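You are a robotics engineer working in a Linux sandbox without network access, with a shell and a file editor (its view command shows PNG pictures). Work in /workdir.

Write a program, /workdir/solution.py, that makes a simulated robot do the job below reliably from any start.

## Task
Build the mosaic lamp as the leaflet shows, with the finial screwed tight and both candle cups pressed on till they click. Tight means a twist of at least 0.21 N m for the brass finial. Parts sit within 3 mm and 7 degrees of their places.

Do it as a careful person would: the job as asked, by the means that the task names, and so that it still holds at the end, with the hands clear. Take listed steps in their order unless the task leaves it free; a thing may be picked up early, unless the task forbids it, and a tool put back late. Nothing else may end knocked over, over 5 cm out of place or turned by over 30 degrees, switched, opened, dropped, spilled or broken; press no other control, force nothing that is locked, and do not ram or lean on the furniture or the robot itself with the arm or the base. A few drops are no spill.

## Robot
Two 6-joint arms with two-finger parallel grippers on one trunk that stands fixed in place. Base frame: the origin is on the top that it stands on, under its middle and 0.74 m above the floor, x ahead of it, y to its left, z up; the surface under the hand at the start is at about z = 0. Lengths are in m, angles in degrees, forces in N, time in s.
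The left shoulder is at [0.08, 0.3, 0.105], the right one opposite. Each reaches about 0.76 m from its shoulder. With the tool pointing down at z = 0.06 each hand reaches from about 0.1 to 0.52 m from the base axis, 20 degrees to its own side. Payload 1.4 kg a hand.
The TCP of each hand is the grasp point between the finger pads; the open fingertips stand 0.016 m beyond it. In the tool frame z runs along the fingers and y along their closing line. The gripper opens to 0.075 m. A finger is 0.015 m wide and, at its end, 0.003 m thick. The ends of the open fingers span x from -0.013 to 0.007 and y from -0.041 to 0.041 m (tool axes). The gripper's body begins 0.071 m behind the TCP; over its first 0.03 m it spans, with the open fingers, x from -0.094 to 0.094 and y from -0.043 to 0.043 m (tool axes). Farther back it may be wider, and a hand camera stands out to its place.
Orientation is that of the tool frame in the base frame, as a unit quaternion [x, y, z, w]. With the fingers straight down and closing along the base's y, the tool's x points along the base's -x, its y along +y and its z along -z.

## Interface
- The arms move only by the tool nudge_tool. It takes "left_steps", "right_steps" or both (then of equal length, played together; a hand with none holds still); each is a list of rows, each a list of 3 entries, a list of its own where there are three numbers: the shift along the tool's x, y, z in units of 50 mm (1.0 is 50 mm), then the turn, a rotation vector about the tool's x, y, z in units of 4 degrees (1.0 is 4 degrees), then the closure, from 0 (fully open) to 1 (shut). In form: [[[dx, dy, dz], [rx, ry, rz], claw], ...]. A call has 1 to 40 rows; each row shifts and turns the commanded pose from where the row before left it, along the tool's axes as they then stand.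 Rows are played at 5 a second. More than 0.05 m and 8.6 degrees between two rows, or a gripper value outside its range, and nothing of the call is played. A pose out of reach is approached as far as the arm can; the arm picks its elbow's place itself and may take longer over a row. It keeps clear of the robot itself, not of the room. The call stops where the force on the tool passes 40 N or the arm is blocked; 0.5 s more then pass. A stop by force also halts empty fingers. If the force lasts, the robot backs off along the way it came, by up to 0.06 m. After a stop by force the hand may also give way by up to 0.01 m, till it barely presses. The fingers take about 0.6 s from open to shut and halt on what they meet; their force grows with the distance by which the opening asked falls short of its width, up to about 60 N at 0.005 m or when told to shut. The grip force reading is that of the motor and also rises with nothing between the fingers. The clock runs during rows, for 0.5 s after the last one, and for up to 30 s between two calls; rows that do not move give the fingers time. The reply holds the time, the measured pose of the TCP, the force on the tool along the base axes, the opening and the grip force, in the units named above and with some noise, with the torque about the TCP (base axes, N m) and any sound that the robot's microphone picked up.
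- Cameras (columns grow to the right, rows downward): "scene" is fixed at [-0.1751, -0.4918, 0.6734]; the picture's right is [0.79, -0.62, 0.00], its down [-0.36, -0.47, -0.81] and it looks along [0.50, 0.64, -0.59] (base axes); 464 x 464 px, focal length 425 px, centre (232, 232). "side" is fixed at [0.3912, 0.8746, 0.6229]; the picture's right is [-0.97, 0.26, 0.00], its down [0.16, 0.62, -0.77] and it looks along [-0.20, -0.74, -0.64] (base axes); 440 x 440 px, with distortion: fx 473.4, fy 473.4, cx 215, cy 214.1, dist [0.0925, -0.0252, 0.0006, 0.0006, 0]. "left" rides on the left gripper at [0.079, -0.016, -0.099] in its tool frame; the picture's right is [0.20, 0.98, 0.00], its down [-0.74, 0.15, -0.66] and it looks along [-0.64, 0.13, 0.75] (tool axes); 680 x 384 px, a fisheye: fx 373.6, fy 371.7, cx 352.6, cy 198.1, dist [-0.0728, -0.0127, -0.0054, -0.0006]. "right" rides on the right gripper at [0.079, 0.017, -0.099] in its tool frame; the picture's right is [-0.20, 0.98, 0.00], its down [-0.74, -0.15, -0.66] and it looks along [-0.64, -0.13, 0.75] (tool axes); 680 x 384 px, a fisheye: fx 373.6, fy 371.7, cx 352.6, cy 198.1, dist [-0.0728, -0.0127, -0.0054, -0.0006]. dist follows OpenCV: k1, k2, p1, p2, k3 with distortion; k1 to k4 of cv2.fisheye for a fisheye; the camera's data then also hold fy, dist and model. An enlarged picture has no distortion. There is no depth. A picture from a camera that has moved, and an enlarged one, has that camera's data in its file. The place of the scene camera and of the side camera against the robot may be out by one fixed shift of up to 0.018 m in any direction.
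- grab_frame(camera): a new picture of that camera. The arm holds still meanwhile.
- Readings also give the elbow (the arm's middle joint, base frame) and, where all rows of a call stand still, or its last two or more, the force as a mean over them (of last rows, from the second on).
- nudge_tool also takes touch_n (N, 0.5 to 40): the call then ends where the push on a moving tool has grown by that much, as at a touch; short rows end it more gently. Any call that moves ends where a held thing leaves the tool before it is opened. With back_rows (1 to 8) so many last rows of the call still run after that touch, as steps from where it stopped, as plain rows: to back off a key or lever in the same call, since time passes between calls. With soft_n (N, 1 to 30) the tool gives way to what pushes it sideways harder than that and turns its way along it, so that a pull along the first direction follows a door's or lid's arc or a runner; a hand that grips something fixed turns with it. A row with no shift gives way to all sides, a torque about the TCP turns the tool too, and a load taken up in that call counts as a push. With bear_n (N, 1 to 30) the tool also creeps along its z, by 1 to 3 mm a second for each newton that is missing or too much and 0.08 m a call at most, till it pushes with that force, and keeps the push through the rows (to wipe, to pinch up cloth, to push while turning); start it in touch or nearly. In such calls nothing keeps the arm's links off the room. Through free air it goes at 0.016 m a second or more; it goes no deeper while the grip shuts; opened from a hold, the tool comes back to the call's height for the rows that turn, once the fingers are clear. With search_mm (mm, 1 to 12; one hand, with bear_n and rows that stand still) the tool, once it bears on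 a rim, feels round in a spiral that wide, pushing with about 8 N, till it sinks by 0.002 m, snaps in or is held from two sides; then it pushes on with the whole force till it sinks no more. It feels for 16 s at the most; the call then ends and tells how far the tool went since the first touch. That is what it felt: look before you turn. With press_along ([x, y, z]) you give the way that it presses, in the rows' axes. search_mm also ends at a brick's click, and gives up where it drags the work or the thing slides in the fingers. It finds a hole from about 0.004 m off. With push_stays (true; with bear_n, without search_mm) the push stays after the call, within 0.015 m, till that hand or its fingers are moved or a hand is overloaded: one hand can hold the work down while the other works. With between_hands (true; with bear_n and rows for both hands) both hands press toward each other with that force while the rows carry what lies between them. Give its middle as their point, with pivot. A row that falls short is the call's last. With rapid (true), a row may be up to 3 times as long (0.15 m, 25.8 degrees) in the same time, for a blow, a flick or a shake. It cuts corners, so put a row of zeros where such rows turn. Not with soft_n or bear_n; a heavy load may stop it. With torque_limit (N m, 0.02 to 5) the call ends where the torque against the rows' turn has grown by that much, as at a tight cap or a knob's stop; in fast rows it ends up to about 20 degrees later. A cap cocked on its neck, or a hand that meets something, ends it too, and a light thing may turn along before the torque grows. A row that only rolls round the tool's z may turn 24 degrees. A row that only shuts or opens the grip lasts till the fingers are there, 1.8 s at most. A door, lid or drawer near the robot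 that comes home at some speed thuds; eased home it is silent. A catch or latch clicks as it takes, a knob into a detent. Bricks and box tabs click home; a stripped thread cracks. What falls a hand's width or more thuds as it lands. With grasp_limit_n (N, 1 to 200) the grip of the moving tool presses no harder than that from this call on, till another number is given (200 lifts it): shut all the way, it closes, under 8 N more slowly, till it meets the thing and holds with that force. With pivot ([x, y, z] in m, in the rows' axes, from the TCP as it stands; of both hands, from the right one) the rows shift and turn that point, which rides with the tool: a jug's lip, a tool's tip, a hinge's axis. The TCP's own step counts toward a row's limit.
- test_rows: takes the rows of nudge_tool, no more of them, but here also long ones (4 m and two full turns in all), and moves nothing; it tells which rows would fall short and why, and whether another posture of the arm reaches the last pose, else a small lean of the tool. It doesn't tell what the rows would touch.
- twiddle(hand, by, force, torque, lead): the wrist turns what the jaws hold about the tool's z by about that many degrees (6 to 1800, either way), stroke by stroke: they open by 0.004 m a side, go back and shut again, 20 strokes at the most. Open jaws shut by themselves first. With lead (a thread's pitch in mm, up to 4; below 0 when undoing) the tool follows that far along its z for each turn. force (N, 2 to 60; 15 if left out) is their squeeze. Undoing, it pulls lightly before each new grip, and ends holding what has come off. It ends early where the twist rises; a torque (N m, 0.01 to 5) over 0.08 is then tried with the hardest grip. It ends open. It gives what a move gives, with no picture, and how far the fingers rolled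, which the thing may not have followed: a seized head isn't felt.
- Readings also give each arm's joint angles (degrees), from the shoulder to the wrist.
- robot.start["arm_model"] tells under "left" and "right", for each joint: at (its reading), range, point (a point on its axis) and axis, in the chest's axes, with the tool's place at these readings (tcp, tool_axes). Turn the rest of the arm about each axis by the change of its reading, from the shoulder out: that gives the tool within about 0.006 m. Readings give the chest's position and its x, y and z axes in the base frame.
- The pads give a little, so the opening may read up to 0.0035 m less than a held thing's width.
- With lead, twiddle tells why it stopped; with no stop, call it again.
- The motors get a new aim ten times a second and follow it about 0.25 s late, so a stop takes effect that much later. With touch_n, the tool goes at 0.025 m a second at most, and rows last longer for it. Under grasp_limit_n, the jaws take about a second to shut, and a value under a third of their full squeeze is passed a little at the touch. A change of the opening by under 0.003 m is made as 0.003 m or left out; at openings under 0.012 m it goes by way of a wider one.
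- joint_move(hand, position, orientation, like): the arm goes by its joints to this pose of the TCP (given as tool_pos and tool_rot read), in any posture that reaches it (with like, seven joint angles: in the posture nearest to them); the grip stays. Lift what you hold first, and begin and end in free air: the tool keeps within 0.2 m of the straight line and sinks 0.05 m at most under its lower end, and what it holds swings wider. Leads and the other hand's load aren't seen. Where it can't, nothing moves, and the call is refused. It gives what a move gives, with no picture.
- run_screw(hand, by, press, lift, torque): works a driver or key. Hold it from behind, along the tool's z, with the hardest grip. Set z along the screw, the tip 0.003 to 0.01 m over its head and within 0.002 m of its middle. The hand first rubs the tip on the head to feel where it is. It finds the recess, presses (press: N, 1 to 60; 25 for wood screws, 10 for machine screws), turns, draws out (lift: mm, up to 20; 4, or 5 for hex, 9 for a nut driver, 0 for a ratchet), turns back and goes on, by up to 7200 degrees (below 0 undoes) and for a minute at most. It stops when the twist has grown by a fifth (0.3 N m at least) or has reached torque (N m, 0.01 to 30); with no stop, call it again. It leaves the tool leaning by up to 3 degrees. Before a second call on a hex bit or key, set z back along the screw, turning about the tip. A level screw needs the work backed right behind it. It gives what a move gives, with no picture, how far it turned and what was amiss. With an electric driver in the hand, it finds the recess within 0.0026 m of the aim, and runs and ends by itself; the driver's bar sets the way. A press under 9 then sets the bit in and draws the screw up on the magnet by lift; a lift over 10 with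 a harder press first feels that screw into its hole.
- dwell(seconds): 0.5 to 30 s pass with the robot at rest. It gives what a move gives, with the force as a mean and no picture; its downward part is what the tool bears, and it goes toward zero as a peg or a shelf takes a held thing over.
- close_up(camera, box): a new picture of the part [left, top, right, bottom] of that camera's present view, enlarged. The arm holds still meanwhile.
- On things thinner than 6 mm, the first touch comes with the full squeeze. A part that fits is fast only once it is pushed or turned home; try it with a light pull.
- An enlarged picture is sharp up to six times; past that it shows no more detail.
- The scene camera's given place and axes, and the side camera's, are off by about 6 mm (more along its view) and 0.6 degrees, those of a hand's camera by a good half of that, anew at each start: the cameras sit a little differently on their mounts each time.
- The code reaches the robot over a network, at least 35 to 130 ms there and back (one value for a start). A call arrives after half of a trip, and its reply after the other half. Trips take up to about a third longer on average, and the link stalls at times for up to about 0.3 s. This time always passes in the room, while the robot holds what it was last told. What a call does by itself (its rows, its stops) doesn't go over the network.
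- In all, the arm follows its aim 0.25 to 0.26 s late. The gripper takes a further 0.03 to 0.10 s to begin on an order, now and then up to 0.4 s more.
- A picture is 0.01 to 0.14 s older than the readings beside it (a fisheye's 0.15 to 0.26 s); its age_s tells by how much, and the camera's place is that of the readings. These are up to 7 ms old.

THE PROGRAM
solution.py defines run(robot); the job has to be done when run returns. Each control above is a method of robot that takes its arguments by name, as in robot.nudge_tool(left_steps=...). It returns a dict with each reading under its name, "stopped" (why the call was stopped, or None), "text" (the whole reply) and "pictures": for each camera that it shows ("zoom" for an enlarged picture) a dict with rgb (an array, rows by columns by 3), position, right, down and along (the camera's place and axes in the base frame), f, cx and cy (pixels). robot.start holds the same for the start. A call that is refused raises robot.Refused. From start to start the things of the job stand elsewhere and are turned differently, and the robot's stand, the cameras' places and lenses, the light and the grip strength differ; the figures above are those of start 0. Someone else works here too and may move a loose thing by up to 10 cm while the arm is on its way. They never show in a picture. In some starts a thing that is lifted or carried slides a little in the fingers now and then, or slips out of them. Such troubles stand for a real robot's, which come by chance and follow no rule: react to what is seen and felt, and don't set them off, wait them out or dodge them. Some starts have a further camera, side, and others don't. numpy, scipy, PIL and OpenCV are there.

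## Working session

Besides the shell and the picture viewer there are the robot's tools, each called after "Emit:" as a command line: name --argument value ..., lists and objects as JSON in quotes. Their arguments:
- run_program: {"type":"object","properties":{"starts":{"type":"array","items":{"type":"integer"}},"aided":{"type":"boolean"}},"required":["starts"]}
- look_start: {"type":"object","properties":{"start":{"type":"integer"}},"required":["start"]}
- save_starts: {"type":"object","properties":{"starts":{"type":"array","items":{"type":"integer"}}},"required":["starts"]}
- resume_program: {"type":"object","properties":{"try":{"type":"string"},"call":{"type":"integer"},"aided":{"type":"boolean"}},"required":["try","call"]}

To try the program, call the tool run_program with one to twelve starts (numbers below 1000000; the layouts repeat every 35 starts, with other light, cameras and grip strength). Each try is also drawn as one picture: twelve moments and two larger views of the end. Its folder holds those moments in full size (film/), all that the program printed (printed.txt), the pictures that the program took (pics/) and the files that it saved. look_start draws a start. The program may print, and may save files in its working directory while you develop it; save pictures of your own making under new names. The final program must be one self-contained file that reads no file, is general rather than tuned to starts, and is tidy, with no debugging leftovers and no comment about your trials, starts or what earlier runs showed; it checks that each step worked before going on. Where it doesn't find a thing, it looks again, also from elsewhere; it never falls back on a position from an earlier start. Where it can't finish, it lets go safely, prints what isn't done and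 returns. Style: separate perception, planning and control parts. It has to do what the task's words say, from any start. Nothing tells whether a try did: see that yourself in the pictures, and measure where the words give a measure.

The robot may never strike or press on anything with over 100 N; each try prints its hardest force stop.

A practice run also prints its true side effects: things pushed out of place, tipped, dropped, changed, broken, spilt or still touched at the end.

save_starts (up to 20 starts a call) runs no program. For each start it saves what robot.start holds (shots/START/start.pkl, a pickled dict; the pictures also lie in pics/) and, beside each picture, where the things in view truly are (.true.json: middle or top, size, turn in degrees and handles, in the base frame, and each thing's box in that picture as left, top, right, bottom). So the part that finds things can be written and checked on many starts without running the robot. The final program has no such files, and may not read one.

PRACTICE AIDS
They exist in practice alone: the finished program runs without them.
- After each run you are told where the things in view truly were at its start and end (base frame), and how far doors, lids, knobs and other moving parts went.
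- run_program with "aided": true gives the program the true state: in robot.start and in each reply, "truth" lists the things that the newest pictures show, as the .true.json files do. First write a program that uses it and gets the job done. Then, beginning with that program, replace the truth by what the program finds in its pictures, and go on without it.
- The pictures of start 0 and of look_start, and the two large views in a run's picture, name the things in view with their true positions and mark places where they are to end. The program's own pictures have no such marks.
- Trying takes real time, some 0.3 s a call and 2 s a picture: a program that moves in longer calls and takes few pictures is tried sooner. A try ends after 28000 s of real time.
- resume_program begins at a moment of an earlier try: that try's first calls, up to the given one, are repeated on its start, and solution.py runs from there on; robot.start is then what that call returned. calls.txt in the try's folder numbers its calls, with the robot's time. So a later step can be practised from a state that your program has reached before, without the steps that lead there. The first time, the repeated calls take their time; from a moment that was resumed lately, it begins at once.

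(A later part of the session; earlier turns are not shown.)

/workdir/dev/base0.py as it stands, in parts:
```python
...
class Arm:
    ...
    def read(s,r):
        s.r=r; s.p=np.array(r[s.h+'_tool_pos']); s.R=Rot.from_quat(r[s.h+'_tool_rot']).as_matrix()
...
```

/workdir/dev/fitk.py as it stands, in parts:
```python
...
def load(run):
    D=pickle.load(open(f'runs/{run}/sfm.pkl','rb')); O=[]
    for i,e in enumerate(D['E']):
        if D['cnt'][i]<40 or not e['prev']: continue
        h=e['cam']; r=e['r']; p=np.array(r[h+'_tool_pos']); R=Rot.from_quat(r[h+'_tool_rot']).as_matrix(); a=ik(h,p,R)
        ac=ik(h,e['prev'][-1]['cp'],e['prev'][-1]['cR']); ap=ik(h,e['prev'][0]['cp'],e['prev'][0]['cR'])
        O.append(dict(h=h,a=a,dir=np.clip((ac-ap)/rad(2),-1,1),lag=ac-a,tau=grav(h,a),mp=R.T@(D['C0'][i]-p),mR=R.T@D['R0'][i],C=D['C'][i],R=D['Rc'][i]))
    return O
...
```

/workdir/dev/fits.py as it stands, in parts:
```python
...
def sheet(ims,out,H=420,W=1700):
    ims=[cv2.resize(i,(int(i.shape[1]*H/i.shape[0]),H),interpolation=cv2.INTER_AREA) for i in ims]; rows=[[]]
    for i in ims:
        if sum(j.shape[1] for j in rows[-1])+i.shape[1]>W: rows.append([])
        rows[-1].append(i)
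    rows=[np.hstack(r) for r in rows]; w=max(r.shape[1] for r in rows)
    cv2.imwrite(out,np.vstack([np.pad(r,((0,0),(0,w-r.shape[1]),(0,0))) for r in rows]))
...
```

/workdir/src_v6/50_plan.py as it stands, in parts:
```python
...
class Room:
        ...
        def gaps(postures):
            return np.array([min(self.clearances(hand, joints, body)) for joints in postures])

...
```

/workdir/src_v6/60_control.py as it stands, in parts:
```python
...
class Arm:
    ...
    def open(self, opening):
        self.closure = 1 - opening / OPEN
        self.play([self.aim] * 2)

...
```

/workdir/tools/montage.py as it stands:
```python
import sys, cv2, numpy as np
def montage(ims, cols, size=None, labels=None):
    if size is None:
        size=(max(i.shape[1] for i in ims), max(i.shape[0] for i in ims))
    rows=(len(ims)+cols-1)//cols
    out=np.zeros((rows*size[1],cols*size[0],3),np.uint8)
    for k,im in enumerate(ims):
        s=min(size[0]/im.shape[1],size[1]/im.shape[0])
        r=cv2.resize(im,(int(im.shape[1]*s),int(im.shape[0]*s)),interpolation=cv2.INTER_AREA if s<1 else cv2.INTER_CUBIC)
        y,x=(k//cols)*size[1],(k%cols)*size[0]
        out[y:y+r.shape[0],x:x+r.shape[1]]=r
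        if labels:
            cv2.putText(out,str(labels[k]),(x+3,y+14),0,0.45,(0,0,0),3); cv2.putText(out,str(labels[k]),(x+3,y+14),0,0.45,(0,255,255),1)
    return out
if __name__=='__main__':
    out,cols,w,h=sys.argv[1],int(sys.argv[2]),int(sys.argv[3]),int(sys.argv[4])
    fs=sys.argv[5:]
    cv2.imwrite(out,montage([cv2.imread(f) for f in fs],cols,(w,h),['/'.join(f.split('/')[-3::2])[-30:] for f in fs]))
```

Emit:
run_program --starts '[2001,2002,2005,2008,2011,2014,2017,2020,2023,2026]'

```text
start 2001: the program ran to its end; ended at 1137 s after 628 calls; force stops 0; side effects: none; picture: runs/025_start2001/film.png
truly, at the start (base frame, m): brass bell middle [0.335, 0.27, 0.02], turned -90.0 degrees; blue eye bead middle [0.185, 0.19, 0.021], turned -90.0 degrees; brass collar middle [0.335, 0.11, 0.01], turned -90.0 degrees; two-armed bracket middle [0.26, 0.195, 0.016], turned -90.0 degrees; red bead middle [0.185, 0.275, 0.016], turned -90.0 degrees; votive candle middle [0.28, -0.295, 0.02], turned -2.0 degrees; mosaic shade middle [0.347, -0.263, 0.039], turned -89.0 degrees; votive candle middle [0.266, -0.374, 0.02], turned -89.0 degrees; mosaic shade middle [0.348, -0.373, 0.039], turned -89.0 degrees; brass finial middle [0.185, 0.11, 0.024], turned 90.0 degrees; candle cup middle [0.185, -0.265, 0.018], turned 91.0 degrees; candle cup middle [0.186, -0.375, 0.018], turned 91.0 degrees; yellow t-shirt middle [0.335, 0.434, 0.035], its own corners (two of the hem, then the upper outer ends) [[0.356, 0.344, 0.014], [0.369, 0.429, 0.002], [0.407, 0.504, 0.001], [0.245, 0.395, 0.004]], the middle of its top edge [0.294, 0.52, 0.004], 22% lying open; green shade tray middle [0.267, -0.319, 0.007], turned -89.0 degrees; green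 stem tray middle [0.26, 0.195, 0.007], turned -90.0 degrees; lamp leaflet middle [0.533, -0.1, 0.133], turned -90.0 degrees
truly, at the end (base frame, m): brass bell middle [0.286, -0.07, 0.046], turned -159.0 degrees; blue eye bead middle [0.285, -0.071, 0.079], turned -130.0 degrees; brass collar middle [0.286, -0.071, 0.102], turned -94.0 degrees; two-armed bracket middle [0.285, -0.07, 0.12], turned -90.0 degrees; red bead middle [0.286, -0.07, 0.136], turned -120.0 degrees; votive candle middle [0.284, -0.151, 0.153], turned -12.0 degrees; mosaic shade middle [0.284, 0.011, 0.175], turned -69.0 degrees; votive candle middle [0.284, 0.01, 0.153], turned -30.0 degrees; mosaic shade middle [0.284, -0.149, 0.175], turned -5.0 degrees; brass finial middle [0.285, -0.07, 0.167], turned 48.0 degrees; candle cup middle [0.285, -0.15, 0.133], turned -170.0 degrees; candle cup middle [0.285, 0.01, 0.133], turned -128.0 degrees; yellow t-shirt middle [0.335, 0.434, 0.035], its own corners (two of the hem, then the upper outer ends) [[0.356, 0.344, 0.014], [0.369, 0.429, 0.002], [0.407, 0.504, 0.001], [0.245, 0.395, 0.004]], the middle of its top edge [0.294, 0.52, 0.004], 22% lying open; green shade tray middle [0.268, -0.319, 0.007], turned -89.0 degrees; orange napkin middle [0.319, -0.567, 0.018], its own corners [[0.327, -0.548, 0.001], [0.421, -0.593, 0.001], [0.231, -0.557, 0.04], [0.183, -0.553, 0.001]], 22% lying open; green stem tray middle [0.26, 0.195, 0.007], turned -90.0 degrees
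Attempt 1 at the candle failed: the candle does not go down.
The lamp is built.

start 2002: the program ran to its end; ended at 1023 s after 538 calls; force stops 0; side effects: none; picture: runs/025_start2002/film.png
truly, at the start (base frame, m): brass bell middle [0.385, 0.52, 0.02], turned -90.0 degrees; blue eye bead middle [0.235, 0.44, 0.021], turned -90.0 degrees; brass collar middle [0.385, 0.36, 0.01], turned -90.0 degrees; two-armed bracket middle [0.31, 0.445, 0.016], turned -90.0 degrees; red bead middle [0.235, 0.525, 0.016], turned -90.0 degrees; votive candle middle [0.303, -0.038, 0.02], turned -90.0 degrees; mosaic shade middle [0.385, -0.039, 0.039], turned -90.0 degrees; votive candle middle [0.289, -0.09, 0.02], turned -177.0 degrees; mosaic shade middle [0.384, -0.149, 0.039], turned -90.0 degrees; brass finial middle [0.235, 0.36, 0.024], turned 90.0 degrees; candle cup middle [0.223, -0.038, 0.018], turned 90.0 degrees; candle cup middle [0.222, -0.148, 0.018], turned 90.0 degrees; orange napkin middle [0.369, -0.317, 0.018], its own corners [[0.377, -0.298, 0.001], [0.471, -0.343, 0.001], [0.281, -0.307, 0.04], [0.233, -0.303, 0.001]], 22% lying open; lamp foot middle [0.335, 0.18, 0.08], turned -90.0 degrees; green stem tray middle [0.31, 0.445, 0.007], turned -90.0 degrees; lamp leaflet middle [0.551, 0.152, 0.133], turned -91.0 degrees
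truly, at the end (base frame, m): brass bell middle [0.335, 0.179, 0.046], turned 101.0 degrees; blue eye bead middle [0.335, 0.179, 0.079], turned 90.0 degrees; brass collar middle [0.335, 0.179, 0.102], turned -120.0 degrees; two-armed bracket middle [0.335, 0.18, 0.12], turned 90.0 degrees; red bead middle [0.335, 0.179, 0.136], turned 179.0 degrees; votive candle middle [0.333, 0.259, 0.153], turned -89.0 degrees; mosaic shade middle [0.336, 0.1, 0.175], turned -99.0 degrees; votive candle middle [0.335, 0.1, 0.153], turned -96.0 degrees; mosaic shade middle [0.334, 0.26, 0.175], turned -48.0 degrees; brass finial middle [0.335, 0.18, 0.167], turned -25.0 degrees; candle cup middle [0.335, 0.1, 0.133], turned 94.0 degrees; candle cup middle [0.334, 0.26, 0.134], turned 140.0 degrees; green stem tray middle [0.31, 0.445, 0.007], turned -90.0 degrees; orange napkin middle [0.369, -0.317, 0.018], its own corners [[0.377, -0.298, 0.001], [0.471, -0.343, 0.001], [0.281, -0.307, 0.04], [0.233, -0.303, 0.001]], 22% lying open; lamp foot middle [0.335, 0.18, 0.08], turned -90.0 degrees; yellow t-shirt middle [0.385, 0.684, 0.035], its own corners (two of the hem, then the upper outer ends) [[0.406, 0.594, 0.014], [0.419, 0.679, 0.002], [0.457, 0.754, 0.001], [0.295, 0.645, 0.004]], the middle of its top edge [0.344, 0.77, 0.004], 22% lying open
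The lamp is built.

start 2005: the program ran to its end; ended at 983 s after 565 calls; force stops 0; side effects: none; picture: runs/025_start2005/film.png
truly, at the start (base frame, m): brass bell middle [0.335, 0.27, 0.02], turned -90.0 degrees; blue eye bead middle [0.185, 0.19, 0.021], turned -90.0 degrees; brass collar middle [0.335, 0.11, 0.01], turned -90.0 degrees; two-armed bracket middle [0.26, 0.195, 0.016], turned -90.0 degrees; red bead middle [0.185, 0.275, 0.016], turned -90.0 degrees; votive candle middle [0.258, -0.28, 0.02], turned -90.0 degrees; mosaic shade middle [0.34, -0.28, 0.039], turned -90.0 degrees; votive candle middle [0.272, -0.37, 0.02], turned 94.0 degrees; mosaic shade middle [0.34, -0.39, 0.039], turned -90.0 degrees; brass finial middle [0.185, 0.11, 0.024], turned 90.0 degrees; candle cup middle [0.178, -0.28, 0.018], turned 90.0 degrees; candle cup middle [0.178, -0.39, 0.018], turned 90.0 degrees; yellow t-shirt middle [0.335, 0.434, 0.035], its own corners (two of the hem, then the upper outer ends) [[0.356, 0.344, 0.014], [0.369, 0.429, 0.002], [0.407, 0.504, 0.001], [0.245, 0.395, 0.004]], the middle of its top edge [0.294, 0.52, 0.004], 22% lying open; green shade tray middle [0.26, -0.335, 0.007], turned -90.0 degrees; green stem tray middle [0.26, 0.195, 0.007], turned -90.0 degrees; lamp leaflet middle [0.513, -0.072, 0.133], turned -87.0 degrees
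truly, at the end (base frame, m): brass bell middle [0.285, -0.07, 0.046], turned 180.0 degrees; blue eye bead middle [0.286, -0.071, 0.079], turned -130.0 degrees; brass collar middle [0.286, -0.069, 0.102], turned -89.0 degrees; two-armed bracket middle [0.285, -0.07, 0.12], turned -90.0 degrees; red bead middle [0.286, -0.07, 0.136], turned -122.0 degrees; votive candle middle [0.285, 0.01, 0.153], turned 10.0 degrees; mosaic shade middle [0.285, 0.01, 0.175], turned -60.0 degrees; votive candle middle [0.284, -0.15, 0.153], turned 133.0 degrees; mosaic shade middle [0.285, -0.149, 0.175], turned -10.0 degrees; brass finial middle [0.285, -0.07, 0.167], turned 44.0 degrees; candle cup middle [0.286, 0.01, 0.133], turned -151.0 degrees; candle cup middle [0.285, -0.15, 0.133], turned -120.0 degrees; green shade tray middle [0.26, -0.335, 0.007], turned -90.0 degrees; yellow t-shirt middle [0.335, 0.434, 0.035], its own corners (two of the hem, then the upper outer ends) [[0.356, 0.344, 0.014], [0.369, 0.429, 0.002], [0.407, 0.504, 0.001], [0.245, 0.395, 0.004]], the middle of its top edge [0.294, 0.52, 0.004], 22% lying open; orange napkin middle [0.319, -0.567, 0.018], its own corners [[0.327, -0.548, 0.001], [0.421, -0.593, 0.001], [0.231, -0.557, 0.04], [0.183, -0.553, 0.001]], 22% lying open; green stem tray middle [0.26, 0.195, 0.007], turned -90.0 degrees
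The lamp is built.

start 2008: the program ran to its end; ended at 1096 s after 601 calls; force stops 0; side effects: none; picture: runs/025_start2008/film.png
truly, at the start (base frame, m): brass bell middle [0.335, 0.27, 0.02], turned -90.0 degrees; blue eye bead middle [0.185, 0.19, 0.021], turned -90.0 degrees; brass collar middle [0.335, 0.11, 0.01], turned -90.0 degrees; two-armed bracket middle [0.26, 0.195, 0.016], turned -90.0 degrees; red bead middle [0.185, 0.275, 0.016], turned -90.0 degrees; votive candle middle [0.279, -0.282, 0.02], turned -11.0 degrees; mosaic shade middle [0.34, -0.28, 0.039], turned -90.0 degrees; votive candle middle [0.258, -0.39, 0.02], turned -90.0 degrees; mosaic shade middle [0.34, -0.39, 0.039], turned -90.0 degrees; brass finial middle [0.185, 0.11, 0.024], turned 90.0 degrees; candle cup middle [0.178, -0.28, 0.018], turned 90.0 degrees; candle cup middle [0.178, -0.39, 0.018], turned 90.0 degrees; yellow t-shirt middle [0.335, 0.434, 0.035], its own corners (two of the hem, then the upper outer ends) [[0.356, 0.344, 0.014], [0.369, 0.429, 0.002], [0.407, 0.504, 0.001], [0.245, 0.395, 0.004]], the middle of its top edge [0.294, 0.52, 0.004], 22% lying open; green shade tray middle [0.26, -0.335, 0.007], turned -90.0 degrees; green stem tray middle [0.26, 0.195, 0.007], turned -90.0 degrees; lamp leaflet middle [0.518, -0.116, 0.133], turned -94.0 degrees
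truly, at the end (base frame, m): brass bell middle [0.284, -0.07, 0.046], turned 170.0 degrees; blue eye bead middle [0.285, -0.07, 0.079], turned 10.0 degrees; brass collar middle [0.284, -0.07, 0.102], turned -154.0 degrees; two-armed bracket middle [0.285, -0.07, 0.12], turned -90.0 degrees; red bead middle [0.286, -0.07, 0.136], turned -118.0 degrees; votive candle middle [0.285, -0.15, 0.153], turned 11.0 degrees; mosaic shade middle [0.284, 0.009, 0.175], turned -58.0 degrees; votive candle middle [0.284, 0.009, 0.153], turned -28.0 degrees; mosaic shade middle [0.285, -0.15, 0.175], turned -68.0 degrees; brass finial middle [0.285, -0.07, 0.167], turned 36.0 degrees; candle cup middle [0.286, -0.15, 0.133], turned -68.0 degrees; candle cup middle [0.285, 0.01, 0.133], turned -118.0 degrees; yellow t-shirt middle [0.335, 0.434, 0.035], its own corners (two of the hem, then the upper outer ends) [[0.356, 0.344, 0.014], [0.369, 0.429, 0.002], [0.407, 0.504, 0.001], [0.245, 0.395, 0.004]], the middle of its top edge [0.294, 0.52, 0.004], 22% lying open; green shade tray middle [0.26, -0.335, 0.007], turned -90.0 degrees; orange napkin middle [0.319, -0.567, 0.018], its own corners [[0.327, -0.548, 0.001], [0.421, -0.593, 0.001], [0.231, -0.557, 0.04], [0.183, -0.553, 0.001]], 22% lying open; green stem tray middle [0.26, 0.195, 0.007], turned -90.0 degrees
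Attempt 1 at the collar failed: the collar is not where it was.
The lamp is built.

start 2011: the program ran to its end; ended at 1055 s after 591 calls; force stops 0; side effects: none; picture: runs/025_start2011/film.png
truly, at the start (base frame, m): brass bell middle [0.335, 0.27, 0.02], turned -90.0 degrees; blue eye bead middle [0.185, 0.19, 0.021], turned -90.0 degrees; brass collar middle [0.335, 0.11, 0.01], turned -90.0 degrees; two-armed bracket middle [0.26, 0.195, 0.016], turned -90.0 degrees; red bead middle [0.185, 0.275, 0.016], turned -90.0 degrees; votive candle middle [0.268, -0.277, 0.02], turned 168.0 degrees; mosaic shade middle [0.346, -0.238, 0.039], turned -93.0 degrees; votive candle middle [0.257, -0.343, 0.02], turned -93.0 degrees; mosaic shade middle [0.339, -0.347, 0.039], turned -93.0 degrees; brass finial middle [0.185, 0.11, 0.024], turned 90.0 degrees; candle cup middle [0.184, -0.228, 0.018], turned 87.0 degrees; candle cup middle [0.178, -0.338, 0.018], turned 87.0 degrees; yellow t-shirt middle [0.335, 0.434, 0.035], its own corners (two of the hem, then the upper outer ends) [[0.356, 0.344, 0.014], [0.369, 0.429, 0.002], [0.407, 0.504, 0.001], [0.245, 0.395, 0.004]], the middle of its top edge [0.294, 0.52, 0.004], 22% lying open; green shade tray middle [0.263, -0.288, 0.007], turned -93.0 degrees; green stem tray middle [0.26, 0.195, 0.007], turned -90.0 degrees; lamp leaflet middle [0.519, -0.056, 0.133], turned -87.0 degrees
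truly, at the end (base frame, m): brass bell middle [0.284, -0.07, 0.046], turned 171.0 degrees; blue eye bead middle [0.285, -0.069, 0.079], turned 120.0 degrees; brass collar middle [0.285, -0.071, 0.102], turned -99.0 degrees; two-armed bracket middle [0.285, -0.07, 0.12], turned -90.0 degrees; red bead middle [0.285, -0.07, 0.136], turned -170.0 degrees; votive candle middle [0.284, 0.01, 0.153], turned -171.0 degrees; mosaic shade middle [0.285, -0.15, 0.175], turned -52.0 degrees; votive candle middle [0.284, -0.15, 0.153], turned -92.0 degrees; mosaic shade middle [0.284, 0.01, 0.175], turned -32.0 degrees; brass finial middle [0.285, -0.07, 0.167], turned 34.0 degrees; candle cup middle [0.285, 0.01, 0.133], turned -160.0 degrees; candle cup middle [0.285, -0.15, 0.133], turned -143.0 degrees; yellow t-shirt middle [0.335, 0.434, 0.035], its own corners (two of the hem, then the upper outer ends) [[0.356, 0.344, 0.014], [0.369, 0.429, 0.002], [0.407, 0.504, 0.001], [0.245, 0.395, 0.004]], the middle of its top edge [0.294, 0.52, 0.004], 22% lying open; green shade tray middle [0.263, -0.288, 0.007], turned -93.0 degrees; orange napkin middle [0.319, -0.567, 0.018], its own corners [[0.327, -0.548, 0.001], [0.421, -0.593, 0.001], [0.231, -0.557, 0.04], [0.183, -0.553, 0.001]], 22% lying open; green stem tray middle [0.26, 0.195, 0.007], turned -90.0 degrees
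The lamp is built.

start 2014: the program ran to its end; ended at 1063 s after 569 calls; force stops 0; side effects: none; picture: runs/025_start2014/film.png
truly, at the start (base frame, m): brass bell middle [0.385, 0.52, 0.02], turned -90.0 degrees; blue eye bead middle [0.235, 0.44, 0.021], turned -90.0 degrees; brass collar middle [0.385, 0.36, 0.01], turned -90.0 degrees; two-armed bracket middle [0.31, 0.445, 0.016], turned -90.0 degrees; red bead middle [0.235, 0.525, 0.016], turned -90.0 degrees; votive candle middle [0.303, -0.028, 0.02], turned -91.0 degrees; mosaic shade middle [0.385, -0.03, 0.039], turned -91.0 degrees; votive candle middle [0.297, -0.096, 0.02], turned -37.0 degrees; mosaic shade middle [0.383, -0.14, 0.039], turned -91.0 degrees; brass finial middle [0.235, 0.36, 0.024], turned 90.0 degrees; candle cup middle [0.223, -0.027, 0.018], turned 89.0 degrees; candle cup middle [0.221, -0.137, 0.018], turned 89.0 degrees; orange napkin middle [0.369, -0.317, 0.018], its own corners [[0.377, -0.298, 0.001], [0.471, -0.343, 0.001], [0.281, -0.307, 0.04], [0.233, -0.303, 0.001]], 22% lying open; lamp foot middle [0.335, 0.18, 0.08], turned -90.0 degrees; green stem tray middle [0.31, 0.445, 0.007], turned -90.0 degrees; lamp leaflet middle [0.551, 0.126, 0.133], turned -90.0 degrees
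truly, at the end (base frame, m): brass bell middle [0.335, 0.18, 0.046], turned -150.0 degrees; blue eye bead middle [0.335, 0.18, 0.079], turned -160.0 degrees; brass collar middle [0.335, 0.179, 0.102], turned -120.0 degrees; two-armed bracket middle [0.335, 0.18, 0.12], turned 90.0 degrees; red bead middle [0.335, 0.18, 0.136], turned 180.0 degrees; votive candle middle [0.334, 0.101, 0.153], turned -91.0 degrees; mosaic shade middle [0.335, 0.1, 0.175], turned -111.0 degrees; votive candle middle [0.334, 0.26, 0.153], turned 4.0 degrees; mosaic shade middle [0.335, 0.261, 0.175], turned -50.0 degrees; brass finial middle [0.335, 0.18, 0.167], turned 50.0 degrees; candle cup middle [0.334, 0.1, 0.133], turned 90.0 degrees; candle cup middle [0.335, 0.26, 0.133], turned 98.0 degrees; green stem tray middle [0.31, 0.445, 0.007], turned -90.0 degrees; orange napkin middle [0.369, -0.317, 0.018], its own corners [[0.377, -0.298, 0.001], [0.471, -0.343, 0.001], [0.281, -0.307, 0.04], [0.233, -0.303, 0.001]], 22% lying open; lamp foot middle [0.335, 0.18, 0.08], turned -90.0 degrees; yellow t-shirt middle [0.385, 0.684, 0.035], its own corners (two of the hem, then the upper outer ends) [[0.406, 0.594, 0.014], [0.419, 0.679, 0.002], [0.457, 0.754, 0.001], [0.295, 0.645, 0.004]], the middle of its top edge [0.344, 0.77, 0.004], 22% lying open
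Attempt 1 at the finial failed: the finial is not where it was.
The lamp is built.

start 2017: the program ran to its end; ended at 1086 s after 588 calls; force stops 0; side effects: none; picture: runs/025_start2017/film.png
truly, at the start (base frame, m): brass bell middle [0.335, 0.27, 0.02], turned -90.0 degrees; blue eye bead middle [0.185, 0.19, 0.021], turned -90.0 degrees; brass collar middle [0.335, 0.11, 0.01], turned -90.0 degrees; two-armed bracket middle [0.26, 0.195, 0.016], turned -90.0 degrees; red bead middle [0.185, 0.275, 0.016], turned -90.0 degrees; votive candle middle [0.264, -0.31, 0.02], turned 40.0 degrees; mosaic shade middle [0.349, -0.263, 0.039], turned -89.0 degrees; votive candle middle [0.288, -0.372, 0.02], turned -175.0 degrees; mosaic shade middle [0.35, -0.373, 0.039], turned -89.0 degrees; brass finial middle [0.185, 0.11, 0.024], turned 90.0 degrees; candle cup middle [0.187, -0.265, 0.018], turned 91.0 degrees; candle cup middle [0.188, -0.375, 0.018], turned 91.0 degrees; yellow t-shirt middle [0.335, 0.434, 0.035], its own corners (two of the hem, then the upper outer ends) [[0.356, 0.344, 0.014], [0.369, 0.429, 0.002], [0.407, 0.504, 0.001], [0.245, 0.395, 0.004]], the middle of its top edge [0.294, 0.52, 0.004], 22% lying open; green shade tray middle [0.269, -0.319, 0.007], turned -89.0 degrees; green stem tray middle [0.26, 0.195, 0.007], turned -90.0 degrees; lamp leaflet middle [0.529, -0.055, 0.133], turned -94.0 degrees
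truly, at the end (base frame, m): brass bell middle [0.284, -0.07, 0.046], turned 170.0 degrees; blue eye bead middle [0.284, -0.07, 0.079], turned 10.0 degrees; brass collar middle [0.285, -0.071, 0.102], turned -80.0 degrees; two-armed bracket middle [0.285, -0.07, 0.12], turned -90.0 degrees; red bead middle [0.284, -0.07, 0.136], turned 45.0 degrees; votive candle middle [0.284, -0.149, 0.153], turned 122.0 degrees; mosaic shade middle [0.284, -0.149, 0.175], turned -47.0 degrees; votive candle middle [0.284, 0.009, 0.153], turned -103.0 degrees; mosaic shade middle [0.284, 0.01, 0.175], turned -28.0 degrees; brass finial middle [0.285, -0.07, 0.167], turned 59.0 degrees; candle cup middle [0.285, -0.15, 0.133], turned -168.0 degrees; candle cup middle [0.285, 0.01, 0.133], turned -127.0 degrees; yellow t-shirt middle [0.335, 0.434, 0.035], its own corners (two of the hem, then the upper outer ends) [[0.356, 0.344, 0.014], [0.369, 0.429, 0.002], [0.407, 0.504, 0.001], [0.245, 0.395, 0.004]], the middle of its top edge [0.294, 0.52, 0.004], 22% lying open; green shade tray middle [0.269, -0.319, 0.007], turned -89.0 degrees; orange napkin middle [0.319, -0.567, 0.018], its own corners [[0.327, -0.548, 0.001], [0.421, -0.593, 0.001], [0.231, -0.557, 0.04], [0.183, -0.553, 0.001]], 22% lying open; green stem tray middle [0.26, 0.195, 0.007], turned -90.0 degrees
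Attempt 1 at the finial failed: the finial is not where it was.
The lamp is built.

start 2020: the program ran to its end; ended at 1207 s after 636 calls; force stops 0; side effects: none; picture: runs/025_start2020/film.png
truly, at the start (base frame, m): brass bell middle [0.385, 0.52, 0.02], turned -90.0 degrees; blue eye bead middle [0.235, 0.44, 0.021], turned -90.0 degrees; brass collar middle [0.385, 0.36, 0.01], turned -90.0 degrees; two-armed bracket middle [0.31, 0.445, 0.016], turned -90.0 degrees; red bead middle [0.235, 0.525, 0.016], turned -90.0 degrees; votive candle middle [0.309, -0.031, 0.02], turned -90.0 degrees; mosaic shade middle [0.391, -0.031, 0.039], turned -90.0 degrees; votive candle middle [0.298, -0.13, 0.02], turned 145.0 degrees; mosaic shade middle [0.391, -0.141, 0.039], turned -90.0 degrees; brass finial middle [0.235, 0.36, 0.024], turned 90.0 degrees; candle cup middle [0.229, -0.031, 0.018], turned 90.0 degrees; candle cup middle [0.229, -0.141, 0.018], turned 90.0 degrees; orange napkin middle [0.369, -0.317, 0.018], its own corners [[0.377, -0.298, 0.001], [0.471, -0.343, 0.001], [0.281, -0.307, 0.04], [0.233, -0.303, 0.001]], 22% lying open; lamp foot middle [0.335, 0.18, 0.08], turned -90.0 degrees; green stem tray middle [0.31, 0.445, 0.007], turned -90.0 degrees; lamp leaflet middle [0.553, 0.151, 0.133], turned -88.0 degrees
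truly, at the end (base frame, m): brass bell middle [0.336, 0.18, 0.046], turned 90.0 degrees; blue eye bead middle [0.335, 0.179, 0.079], turned 11.0 degrees; brass collar middle [0.335, 0.179, 0.102], turned -120.0 degrees; two-armed bracket middle [0.335, 0.18, 0.12], turned 90.0 degrees; red bead middle [0.335, 0.179, 0.136], turned 156.0 degrees; votive candle middle [0.334, 0.26, 0.153], turned -88.0 degrees; mosaic shade middle [0.335, 0.1, 0.175], turned -131.0 degrees; votive candle middle [0.335, 0.101, 0.153], turned 157.0 degrees; mosaic shade middle [0.336, 0.26, 0.175], turned -22.0 degrees; brass finial middle [0.335, 0.18, 0.167], turned -22.0 degrees; candle cup middle [0.335, 0.26, 0.133], turned 92.0 degrees; candle cup middle [0.336, 0.1, 0.133], turned 160.0 degrees; green stem tray middle [0.31, 0.445, 0.007], turned -90.0 degrees; orange napkin middle [0.369, -0.317, 0.018], its own corners [[0.377, -0.298, 0.001], [0.471, -0.343, 0.001], [0.281, -0.307, 0.04], [0.233, -0.303, 0.001]], 22% lying open; lamp foot middle [0.335, 0.18, 0.08], turned -90.0 degrees; yellow t-shirt middle [0.385, 0.684, 0.035], its own corners (two of the hem, then the upper outer ends) [[0.406, 0.594, 0.014], [0.419, 0.679, 0.002], [0.457, 0.754, 0.001], [0.295, 0.645, 0.004]], the middle of its top edge [0.344, 0.77, 0.004], 22% lying open
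Attempt 1 at the blue bead failed: the blue bead is not where it was.
Attempt 1 at the shade failed: the part slipped out of the fingers.
Attempt 1 at the shade failed: the part slipped out of the fingers.
The lamp is built.

start 2023: the program ran to its end; ended at 1084 s after 615 calls; force stops 0; side effects: none; picture: runs/025_start2023/film.png
truly, at the start (base frame, m): brass bell middle [0.335, 0.27, 0.02], turned -90.0 degrees; blue eye bead middle [0.185, 0.19, 0.021], turned -90.0 degrees; brass collar middle [0.335, 0.11, 0.01], turned -90.0 degrees; two-armed bracket middle [0.26, 0.195, 0.016], turned -90.0 degrees; red bead middle [0.185, 0.275, 0.016], turned -90.0 degrees; votive candle middle [0.246, -0.283, 0.02], turned -90.0 degrees; mosaic shade middle [0.328, -0.283, 0.039], turned -90.0 degrees; votive candle middle [0.253, -0.339, 0.02], turned -10.0 degrees; mosaic shade middle [0.328, -0.393, 0.039], turned -90.0 degrees; brass finial middle [0.185, 0.11, 0.024], turned 90.0 degrees; candle cup middle [0.166, -0.282, 0.018], turned 90.0 degrees; candle cup middle [0.166, -0.392, 0.018], turned 90.0 degrees; yellow t-shirt middle [0.335, 0.434, 0.035], its own corners (two of the hem, then the upper outer ends) [[0.356, 0.344, 0.014], [0.369, 0.429, 0.002], [0.407, 0.504, 0.001], [0.245, 0.395, 0.004]], the middle of its top edge [0.294, 0.52, 0.004], 22% lying open; green shade tray middle [0.248, -0.338, 0.007], turned -90.0 degrees; green stem tray middle [0.26, 0.195, 0.007], turned -90.0 degrees; lamp leaflet middle [0.521, -0.076, 0.133], turned -93.0 degrees
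truly, at the end (base frame, m): brass bell middle [0.285, -0.071, 0.046], turned -169.0 degrees; blue eye bead middle [0.284, -0.07, 0.079], turned -170.0 degrees; brass collar middle [0.285, -0.071, 0.102], turned -79.0 degrees; two-armed bracket middle [0.285, -0.07, 0.12], turned -90.0 degrees; red bead middle [0.285, -0.07, 0.136], turned -120.0 degrees; votive candle middle [0.284, 0.009, 0.153], turned 21.0 degrees; mosaic shade middle [0.284, 0.01, 0.175], turned -60.0 degrees; votive candle middle [0.285, -0.15, 0.153], turned 71.0 degrees; mosaic shade middle [0.285, -0.15, 0.175], turned -9.0 degrees; brass finial middle [0.285, -0.07, 0.167], turned 46.0 degrees; candle cup middle [0.285, -0.15, 0.133], turned -70.0 degrees; candle cup middle [0.285, 0.01, 0.133], turned 140.0 degrees; green shade tray middle [0.248, -0.338, 0.007], turned -90.0 degrees; yellow t-shirt middle [0.335, 0.434, 0.035], its own corners (two of the hem, then the upper outer ends) [[0.356, 0.344, 0.014], [0.369, 0.429, 0.002], [0.407, 0.504, 0.001], [0.245, 0.395, 0.004]], the middle of its top edge [0.294, 0.52, 0.004], 22% lying open; orange napkin middle [0.319, -0.567, 0.018], its own corners [[0.327, -0.548, 0.001], [0.421, -0.593, 0.001], [0.231, -0.557, 0.04], [0.183, -0.553, 0.001]], 22% lying open; green stem tray middle [0.26, 0.195, 0.007], turned -90.0 degrees
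Attempt 1 at the blue bead failed: the blue bead is not where it was.
The lamp is built.

start 2026: the program ran to its end; ended at 1231 s after 658 calls; force stops 0; side effects: none; picture: runs/025_start2026/film.png
truly, at the start (base frame, m): brass bell middle [0.335, 0.27, 0.02], turned -90.0 degrees; blue eye bead middle [0.185, 0.19, 0.021], turned -90.0 degrees; brass collar middle [0.335, 0.11, 0.01], turned -90.0 degrees; two-armed bracket middle [0.26, 0.195, 0.016], turned -90.0 degrees; red bead middle [0.185, 0.275, 0.016], turned -90.0 degrees; votive candle middle [0.258, -0.28, 0.02], turned -90.0 degrees; mosaic shade middle [0.34, -0.28, 0.039], turned -90.0 degrees; votive candle middle [0.263, -0.356, 0.02], turned 83.0 degrees; mosaic shade middle [0.34, -0.39, 0.039], turned -90.0 degrees; brass finial middle [0.185, 0.11, 0.024], turned 90.0 degrees; candle cup middle [0.178, -0.28, 0.018], turned 90.0 degrees; candle cup middle [0.178, -0.39, 0.018], turned 90.0 degrees; yellow t-shirt middle [0.335, 0.434, 0.035], its own corners (two of the hem, then the upper outer ends) [[0.356, 0.344, 0.014], [0.369, 0.429, 0.002], [0.407, 0.504, 0.001], [0.245, 0.395, 0.004]], the middle of its top edge [0.294, 0.52, 0.004], 22% lying open; green shade tray middle [0.26, -0.335, 0.007], turned -90.0 degrees; green stem tray middle [0.26, 0.195, 0.007], turned -90.0 degrees; lamp foot middle [0.285, -0.07, 0.08], turned -90.0 degrees
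truly, at the end (base frame, m): brass bell middle [0.284, -0.07, 0.046], turned -169.0 degrees; blue eye bead middle [0.286, -0.07, 0.079], turned -129.0 degrees; brass collar middle [0.285, -0.071, 0.102], turned -140.0 degrees; two-armed bracket middle [0.285, -0.07, 0.12], turned -91.0 degrees; red bead middle [0.285, -0.071, 0.136], turned -121.0 degrees; votive candle middle [0.285, 0.01, 0.153], turned 10.0 degrees; mosaic shade middle [0.283, -0.149, 0.175], turned -54.0 degrees; votive candle middle [0.283, -0.149, 0.153], turned 145.0 degrees; mosaic shade middle [0.284, 0.009, 0.175], turned -40.0 degrees; brass finial middle [0.285, -0.07, 0.167], turned 54.0 degrees; candle cup middle [0.283, -0.15, 0.133], turned -84.0 degrees; candle cup middle [0.286, 0.01, 0.133], turned -111.0 degrees; green shade tray middle [0.26, -0.335, 0.007], turned -90.0 degrees; yellow t-shirt middle [0.335, 0.434, 0.035], its own corners (two of the hem, then the upper outer ends) [[0.356, 0.344, 0.014], [0.369, 0.429, 0.002], [0.407, 0.504, 0.001], [0.245, 0.395, 0.004]], the middle of its top edge [0.294, 0.52, 0.004], 22% lying open; orange napkin middle [0.319, -0.567, 0.018], its own corners [[0.327, -0.548, 0.001], [0.421, -0.593, 0.001], [0.231, -0.557, 0.04], [0.183, -0.553, 0.001]], 22% lying open; green stem tray middle [0.26, 0.195, 0.007], turned -90.0 degrees
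Attempt 1 at the collar failed: the collar is not where it was.
Attempt 1 at the shade failed: the part slipped out of the fingers.
The lamp is built.
```

```bash
cd /workdir && cp solution.py dev/final_candidate_2.py && rm -rf src_v7 && cp -r src src_v7 && ls runs/025_start2020 runs/025_start2020/film | head -30; ls shots | tr '\n' ' '; ls shots/3 shots/3/pics
```

```text
runs/025_start2020:
calls.txt
film
film.png
pics
printed.txt
solution.py

runs/025_start2020/film:
00_0s.png
01_37s.png
02_76s.png
03_137s.png
04_213s.png
05_306s.png
06_386s.png
07_537s.png
08_666s.png
09_825s.png
10_1126s.png
11_1207s.png
0 1 10 11 12 13 14 15 16 17 18 19 2 20 21 22 23 24 25 26 27 28 29 3 30 31 32 33 34 35 36 37 38 39 4 5 6 7 8 9 shots/3:
pics
start.pkl

shots/3/pics:
000_left.json
000_left.png
000_left.true.json
000_right.json
000_right.png
000_right.true.json
000_scene.json
000_scene.png
000_scene.true.json
000_side.json
000_side.png
000_side.true.json
```

View /workdir/runs/025_start2020/film.png

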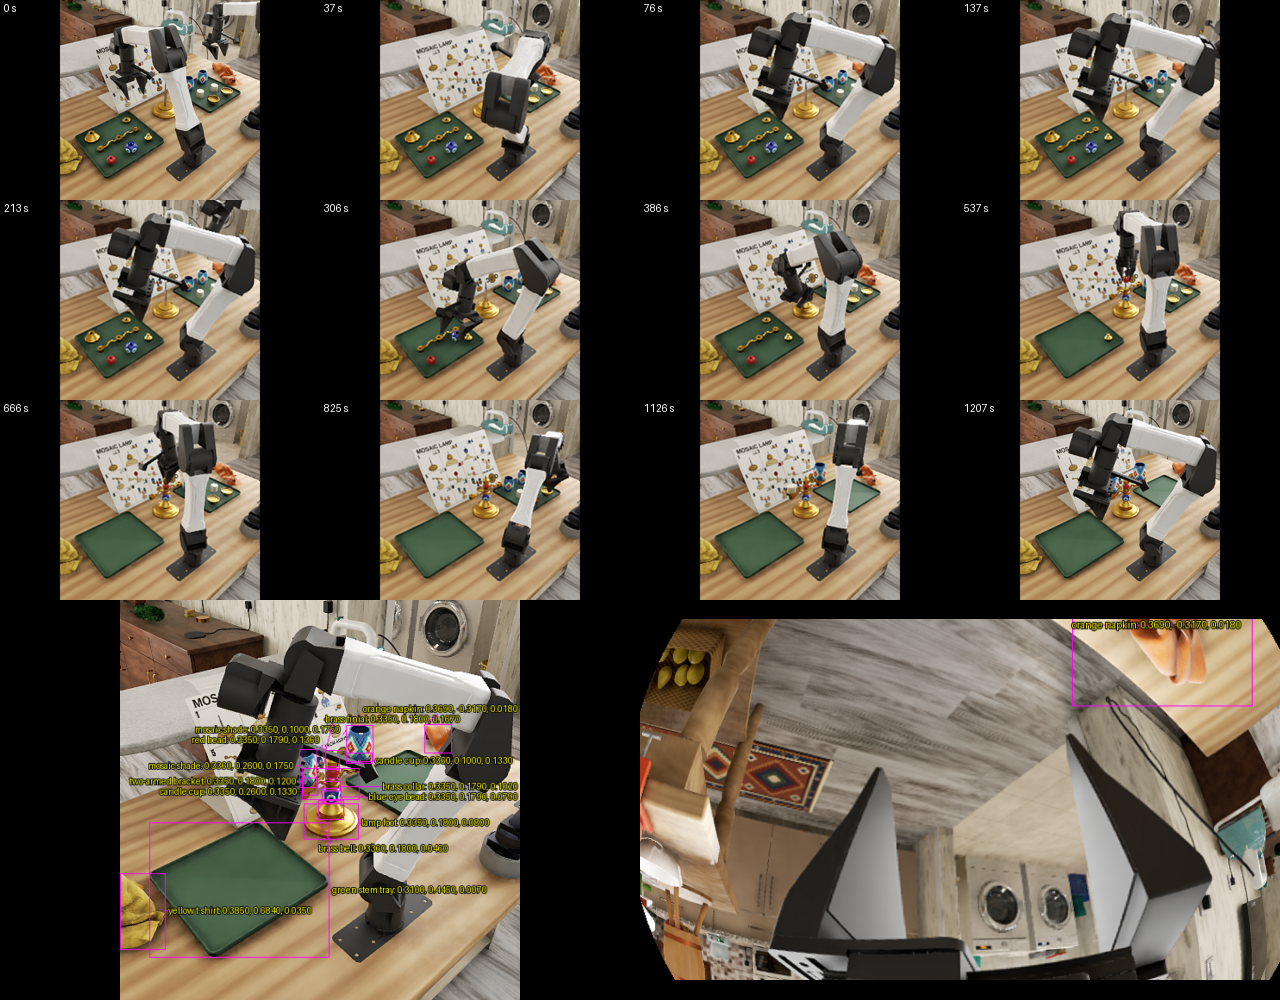

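```bash
cd /workdir && python3 - <<'E'
import json,cv2,numpy as np
ims=[]
for s in range(35):
    try: T=json.load(open(f'shots/{s}/pics/000_scene.true.json'))
    except Exception as e: continue
    T=T if isinstance(T,list) else T.get('things',T)
    t=[t for t in T if 'leaflet' in t['name']]
    if not t: continue
    b=[v for k,v in t[0].items() if 'box' in k][0]; im=cv2.imread(f'shots/{s}/pics/000_scene.png'); l,tp,r,bt=[int(max(v,0)) for v in b]
    c=cv2.resize(im[tp:bt,l:r],(260,260),interpolation=cv2.INTER_CUBIC); cv2.putText(c,str(s),(3,14),0,.5,(0,0,255),2); ims.append(c)
print(len(ims)); ims=ims[:30]; ims+=[ims[0]*0]*(-len(ims)%6)
cv2.imwrite('/tmp/a.png',np.vstack([np.hstack(ims[i:i+6]) for i in range(0,len(ims),6)]))
E
ls /workdir /workdir/*.png 2>/dev/null | head -30; cat dev/rect.py | head -20
```

```text
29
/workdir:
dev
pics
runs
shots
solution.py
src
src_v1
src_v2
src_v3
src_v4
src_v5
src_v6
src_v7
start0
tools
view
import sys; sys.path[:0]=['dev','tools']
from base0 import *
from montage import montage
exec(open('dev/e2.py').read().split('def run')[0])
log=pickle.load(open('runs/005_start9/log.pkl','rb'))
class A: pass
def tp(i):
    e=log[i]; a=A(); a.h=h=e['h']; a.p=np.array(e['r'][h+'_tool_pos']); a.R=Rot.from_quat(e['r'][h+'_tool_rot']).as_matrix(); return truepic(a,e['pic'])
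POS=dict(bell=[.335,.27,.004],collar=[.335,.11,.004],hub=[.26,.195,.004],arm=[.26,.15,.004],blue=[.185,.19,.004],red=[.185,.275,.004],finial=[.185,.11,.004],cup=[.178,-.28,.004],candle=[.258,-.28,.004],shade=[.34,-.28,.004],foot=[.285,-.07,0],rod=[.285,-.07,0])
if __name__=='__main__':
  ims=[]
  for i,w,z0 in ((7,32,-16),(17,20,-14),(27,20,-12),(37,50,-40),(42,24,-7),(57,24,-6),(73,24,-8),(83,42,-6),(93,66,-45),(103,24,115)):
    pic=tp(i); c=np.array(POS[log[i]['tag']]); v=c-pic['position']; u=np.array([v[1],-v[0],0]); u/=np.linalg.norm(u)
    if i==37: u=np.array([0,-1.,0])
    N=500; s=2*w/N; gx,gz=np.meshgrid((np.arange(N)+.5)*s-w,z0+2*w-(np.arange(N)+.5)*s)
    uv=project(pic,c+gx.reshape(-1,1)*u/1000+gz.reshape(-1,1)*[0,0,.001]).reshape(N,N,2).astype(np.float32)
    im=cv2.remap(pic['rgb'][...,::-1],uv[...,0],uv[...,1],1); im=(255*(im/255.)**.7).astype(np.uint8); o=im.copy(); st=5 if w<45 else 10
    for k in range(-200,200,st):
        x=int((k+w)/s); y=int((z0+2*w-k)/s); cv2.line(o,(x,0),(x,N),(255,255,255)); cv2.line(o,(0,y),(N,y),(255,255,255))
    im=cv2.addWeighted(im,.75,o,.25,0)
```

View /tmp/a.png

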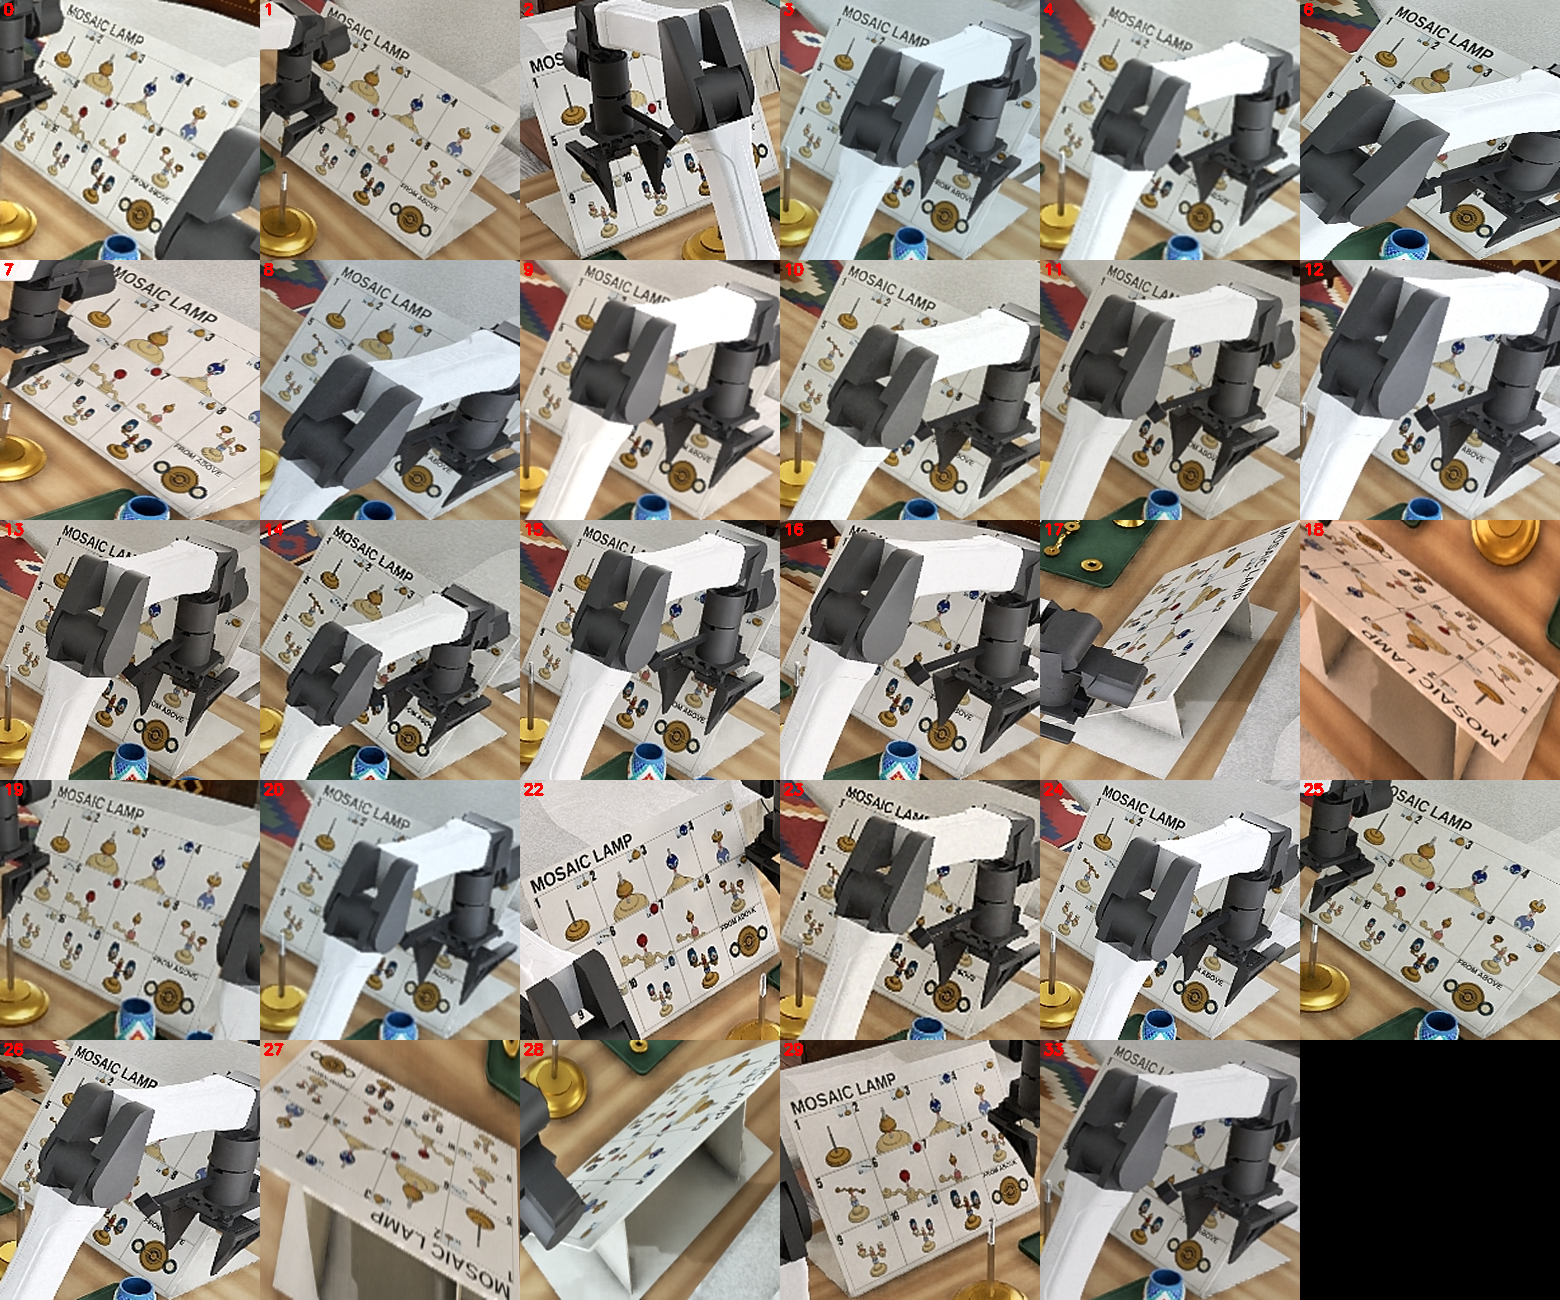

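```bash
cd /workdir && python3 - <<'E'
import glob,cv2,numpy as np
C=[l.split() for l in open('runs/025_start2001/calls.txt')]
names=[c[3] for c in C if len(c)>3 and c[0].isdigit()]; ns=[int(c[0]) for c in C if len(c)>3 and c[0].isdigit()]
pn=[n for n,k in zip(ns,names) if k in('grab_frame','close_up')]
fs=sorted([f for f in glob.glob('runs/025_start2001/pics/*.png') if '/000_' not in f],key=lambda f:int(f.split('/')[-1].split('_')[0]))
print(len(pn),len(fs)); gaps=[(a,b,i) for i,(a,b) in enumerate(zip(pn,pn[1:])) if b-a>20]; print(gaps)
i=gaps[-1][2]; ims=[cv2.imread(f) for f in fs[i-3:i+4]]
exec(open('dev/fits.py').read().split('\n',2)[2].split("if __name__")[0]); sheet(ims,'/tmp/a.png',H=380,W=1850)
E
```

```text
107 107
[(93, 118, 40), (301, 388, 73), (495, 538, 90)]
```

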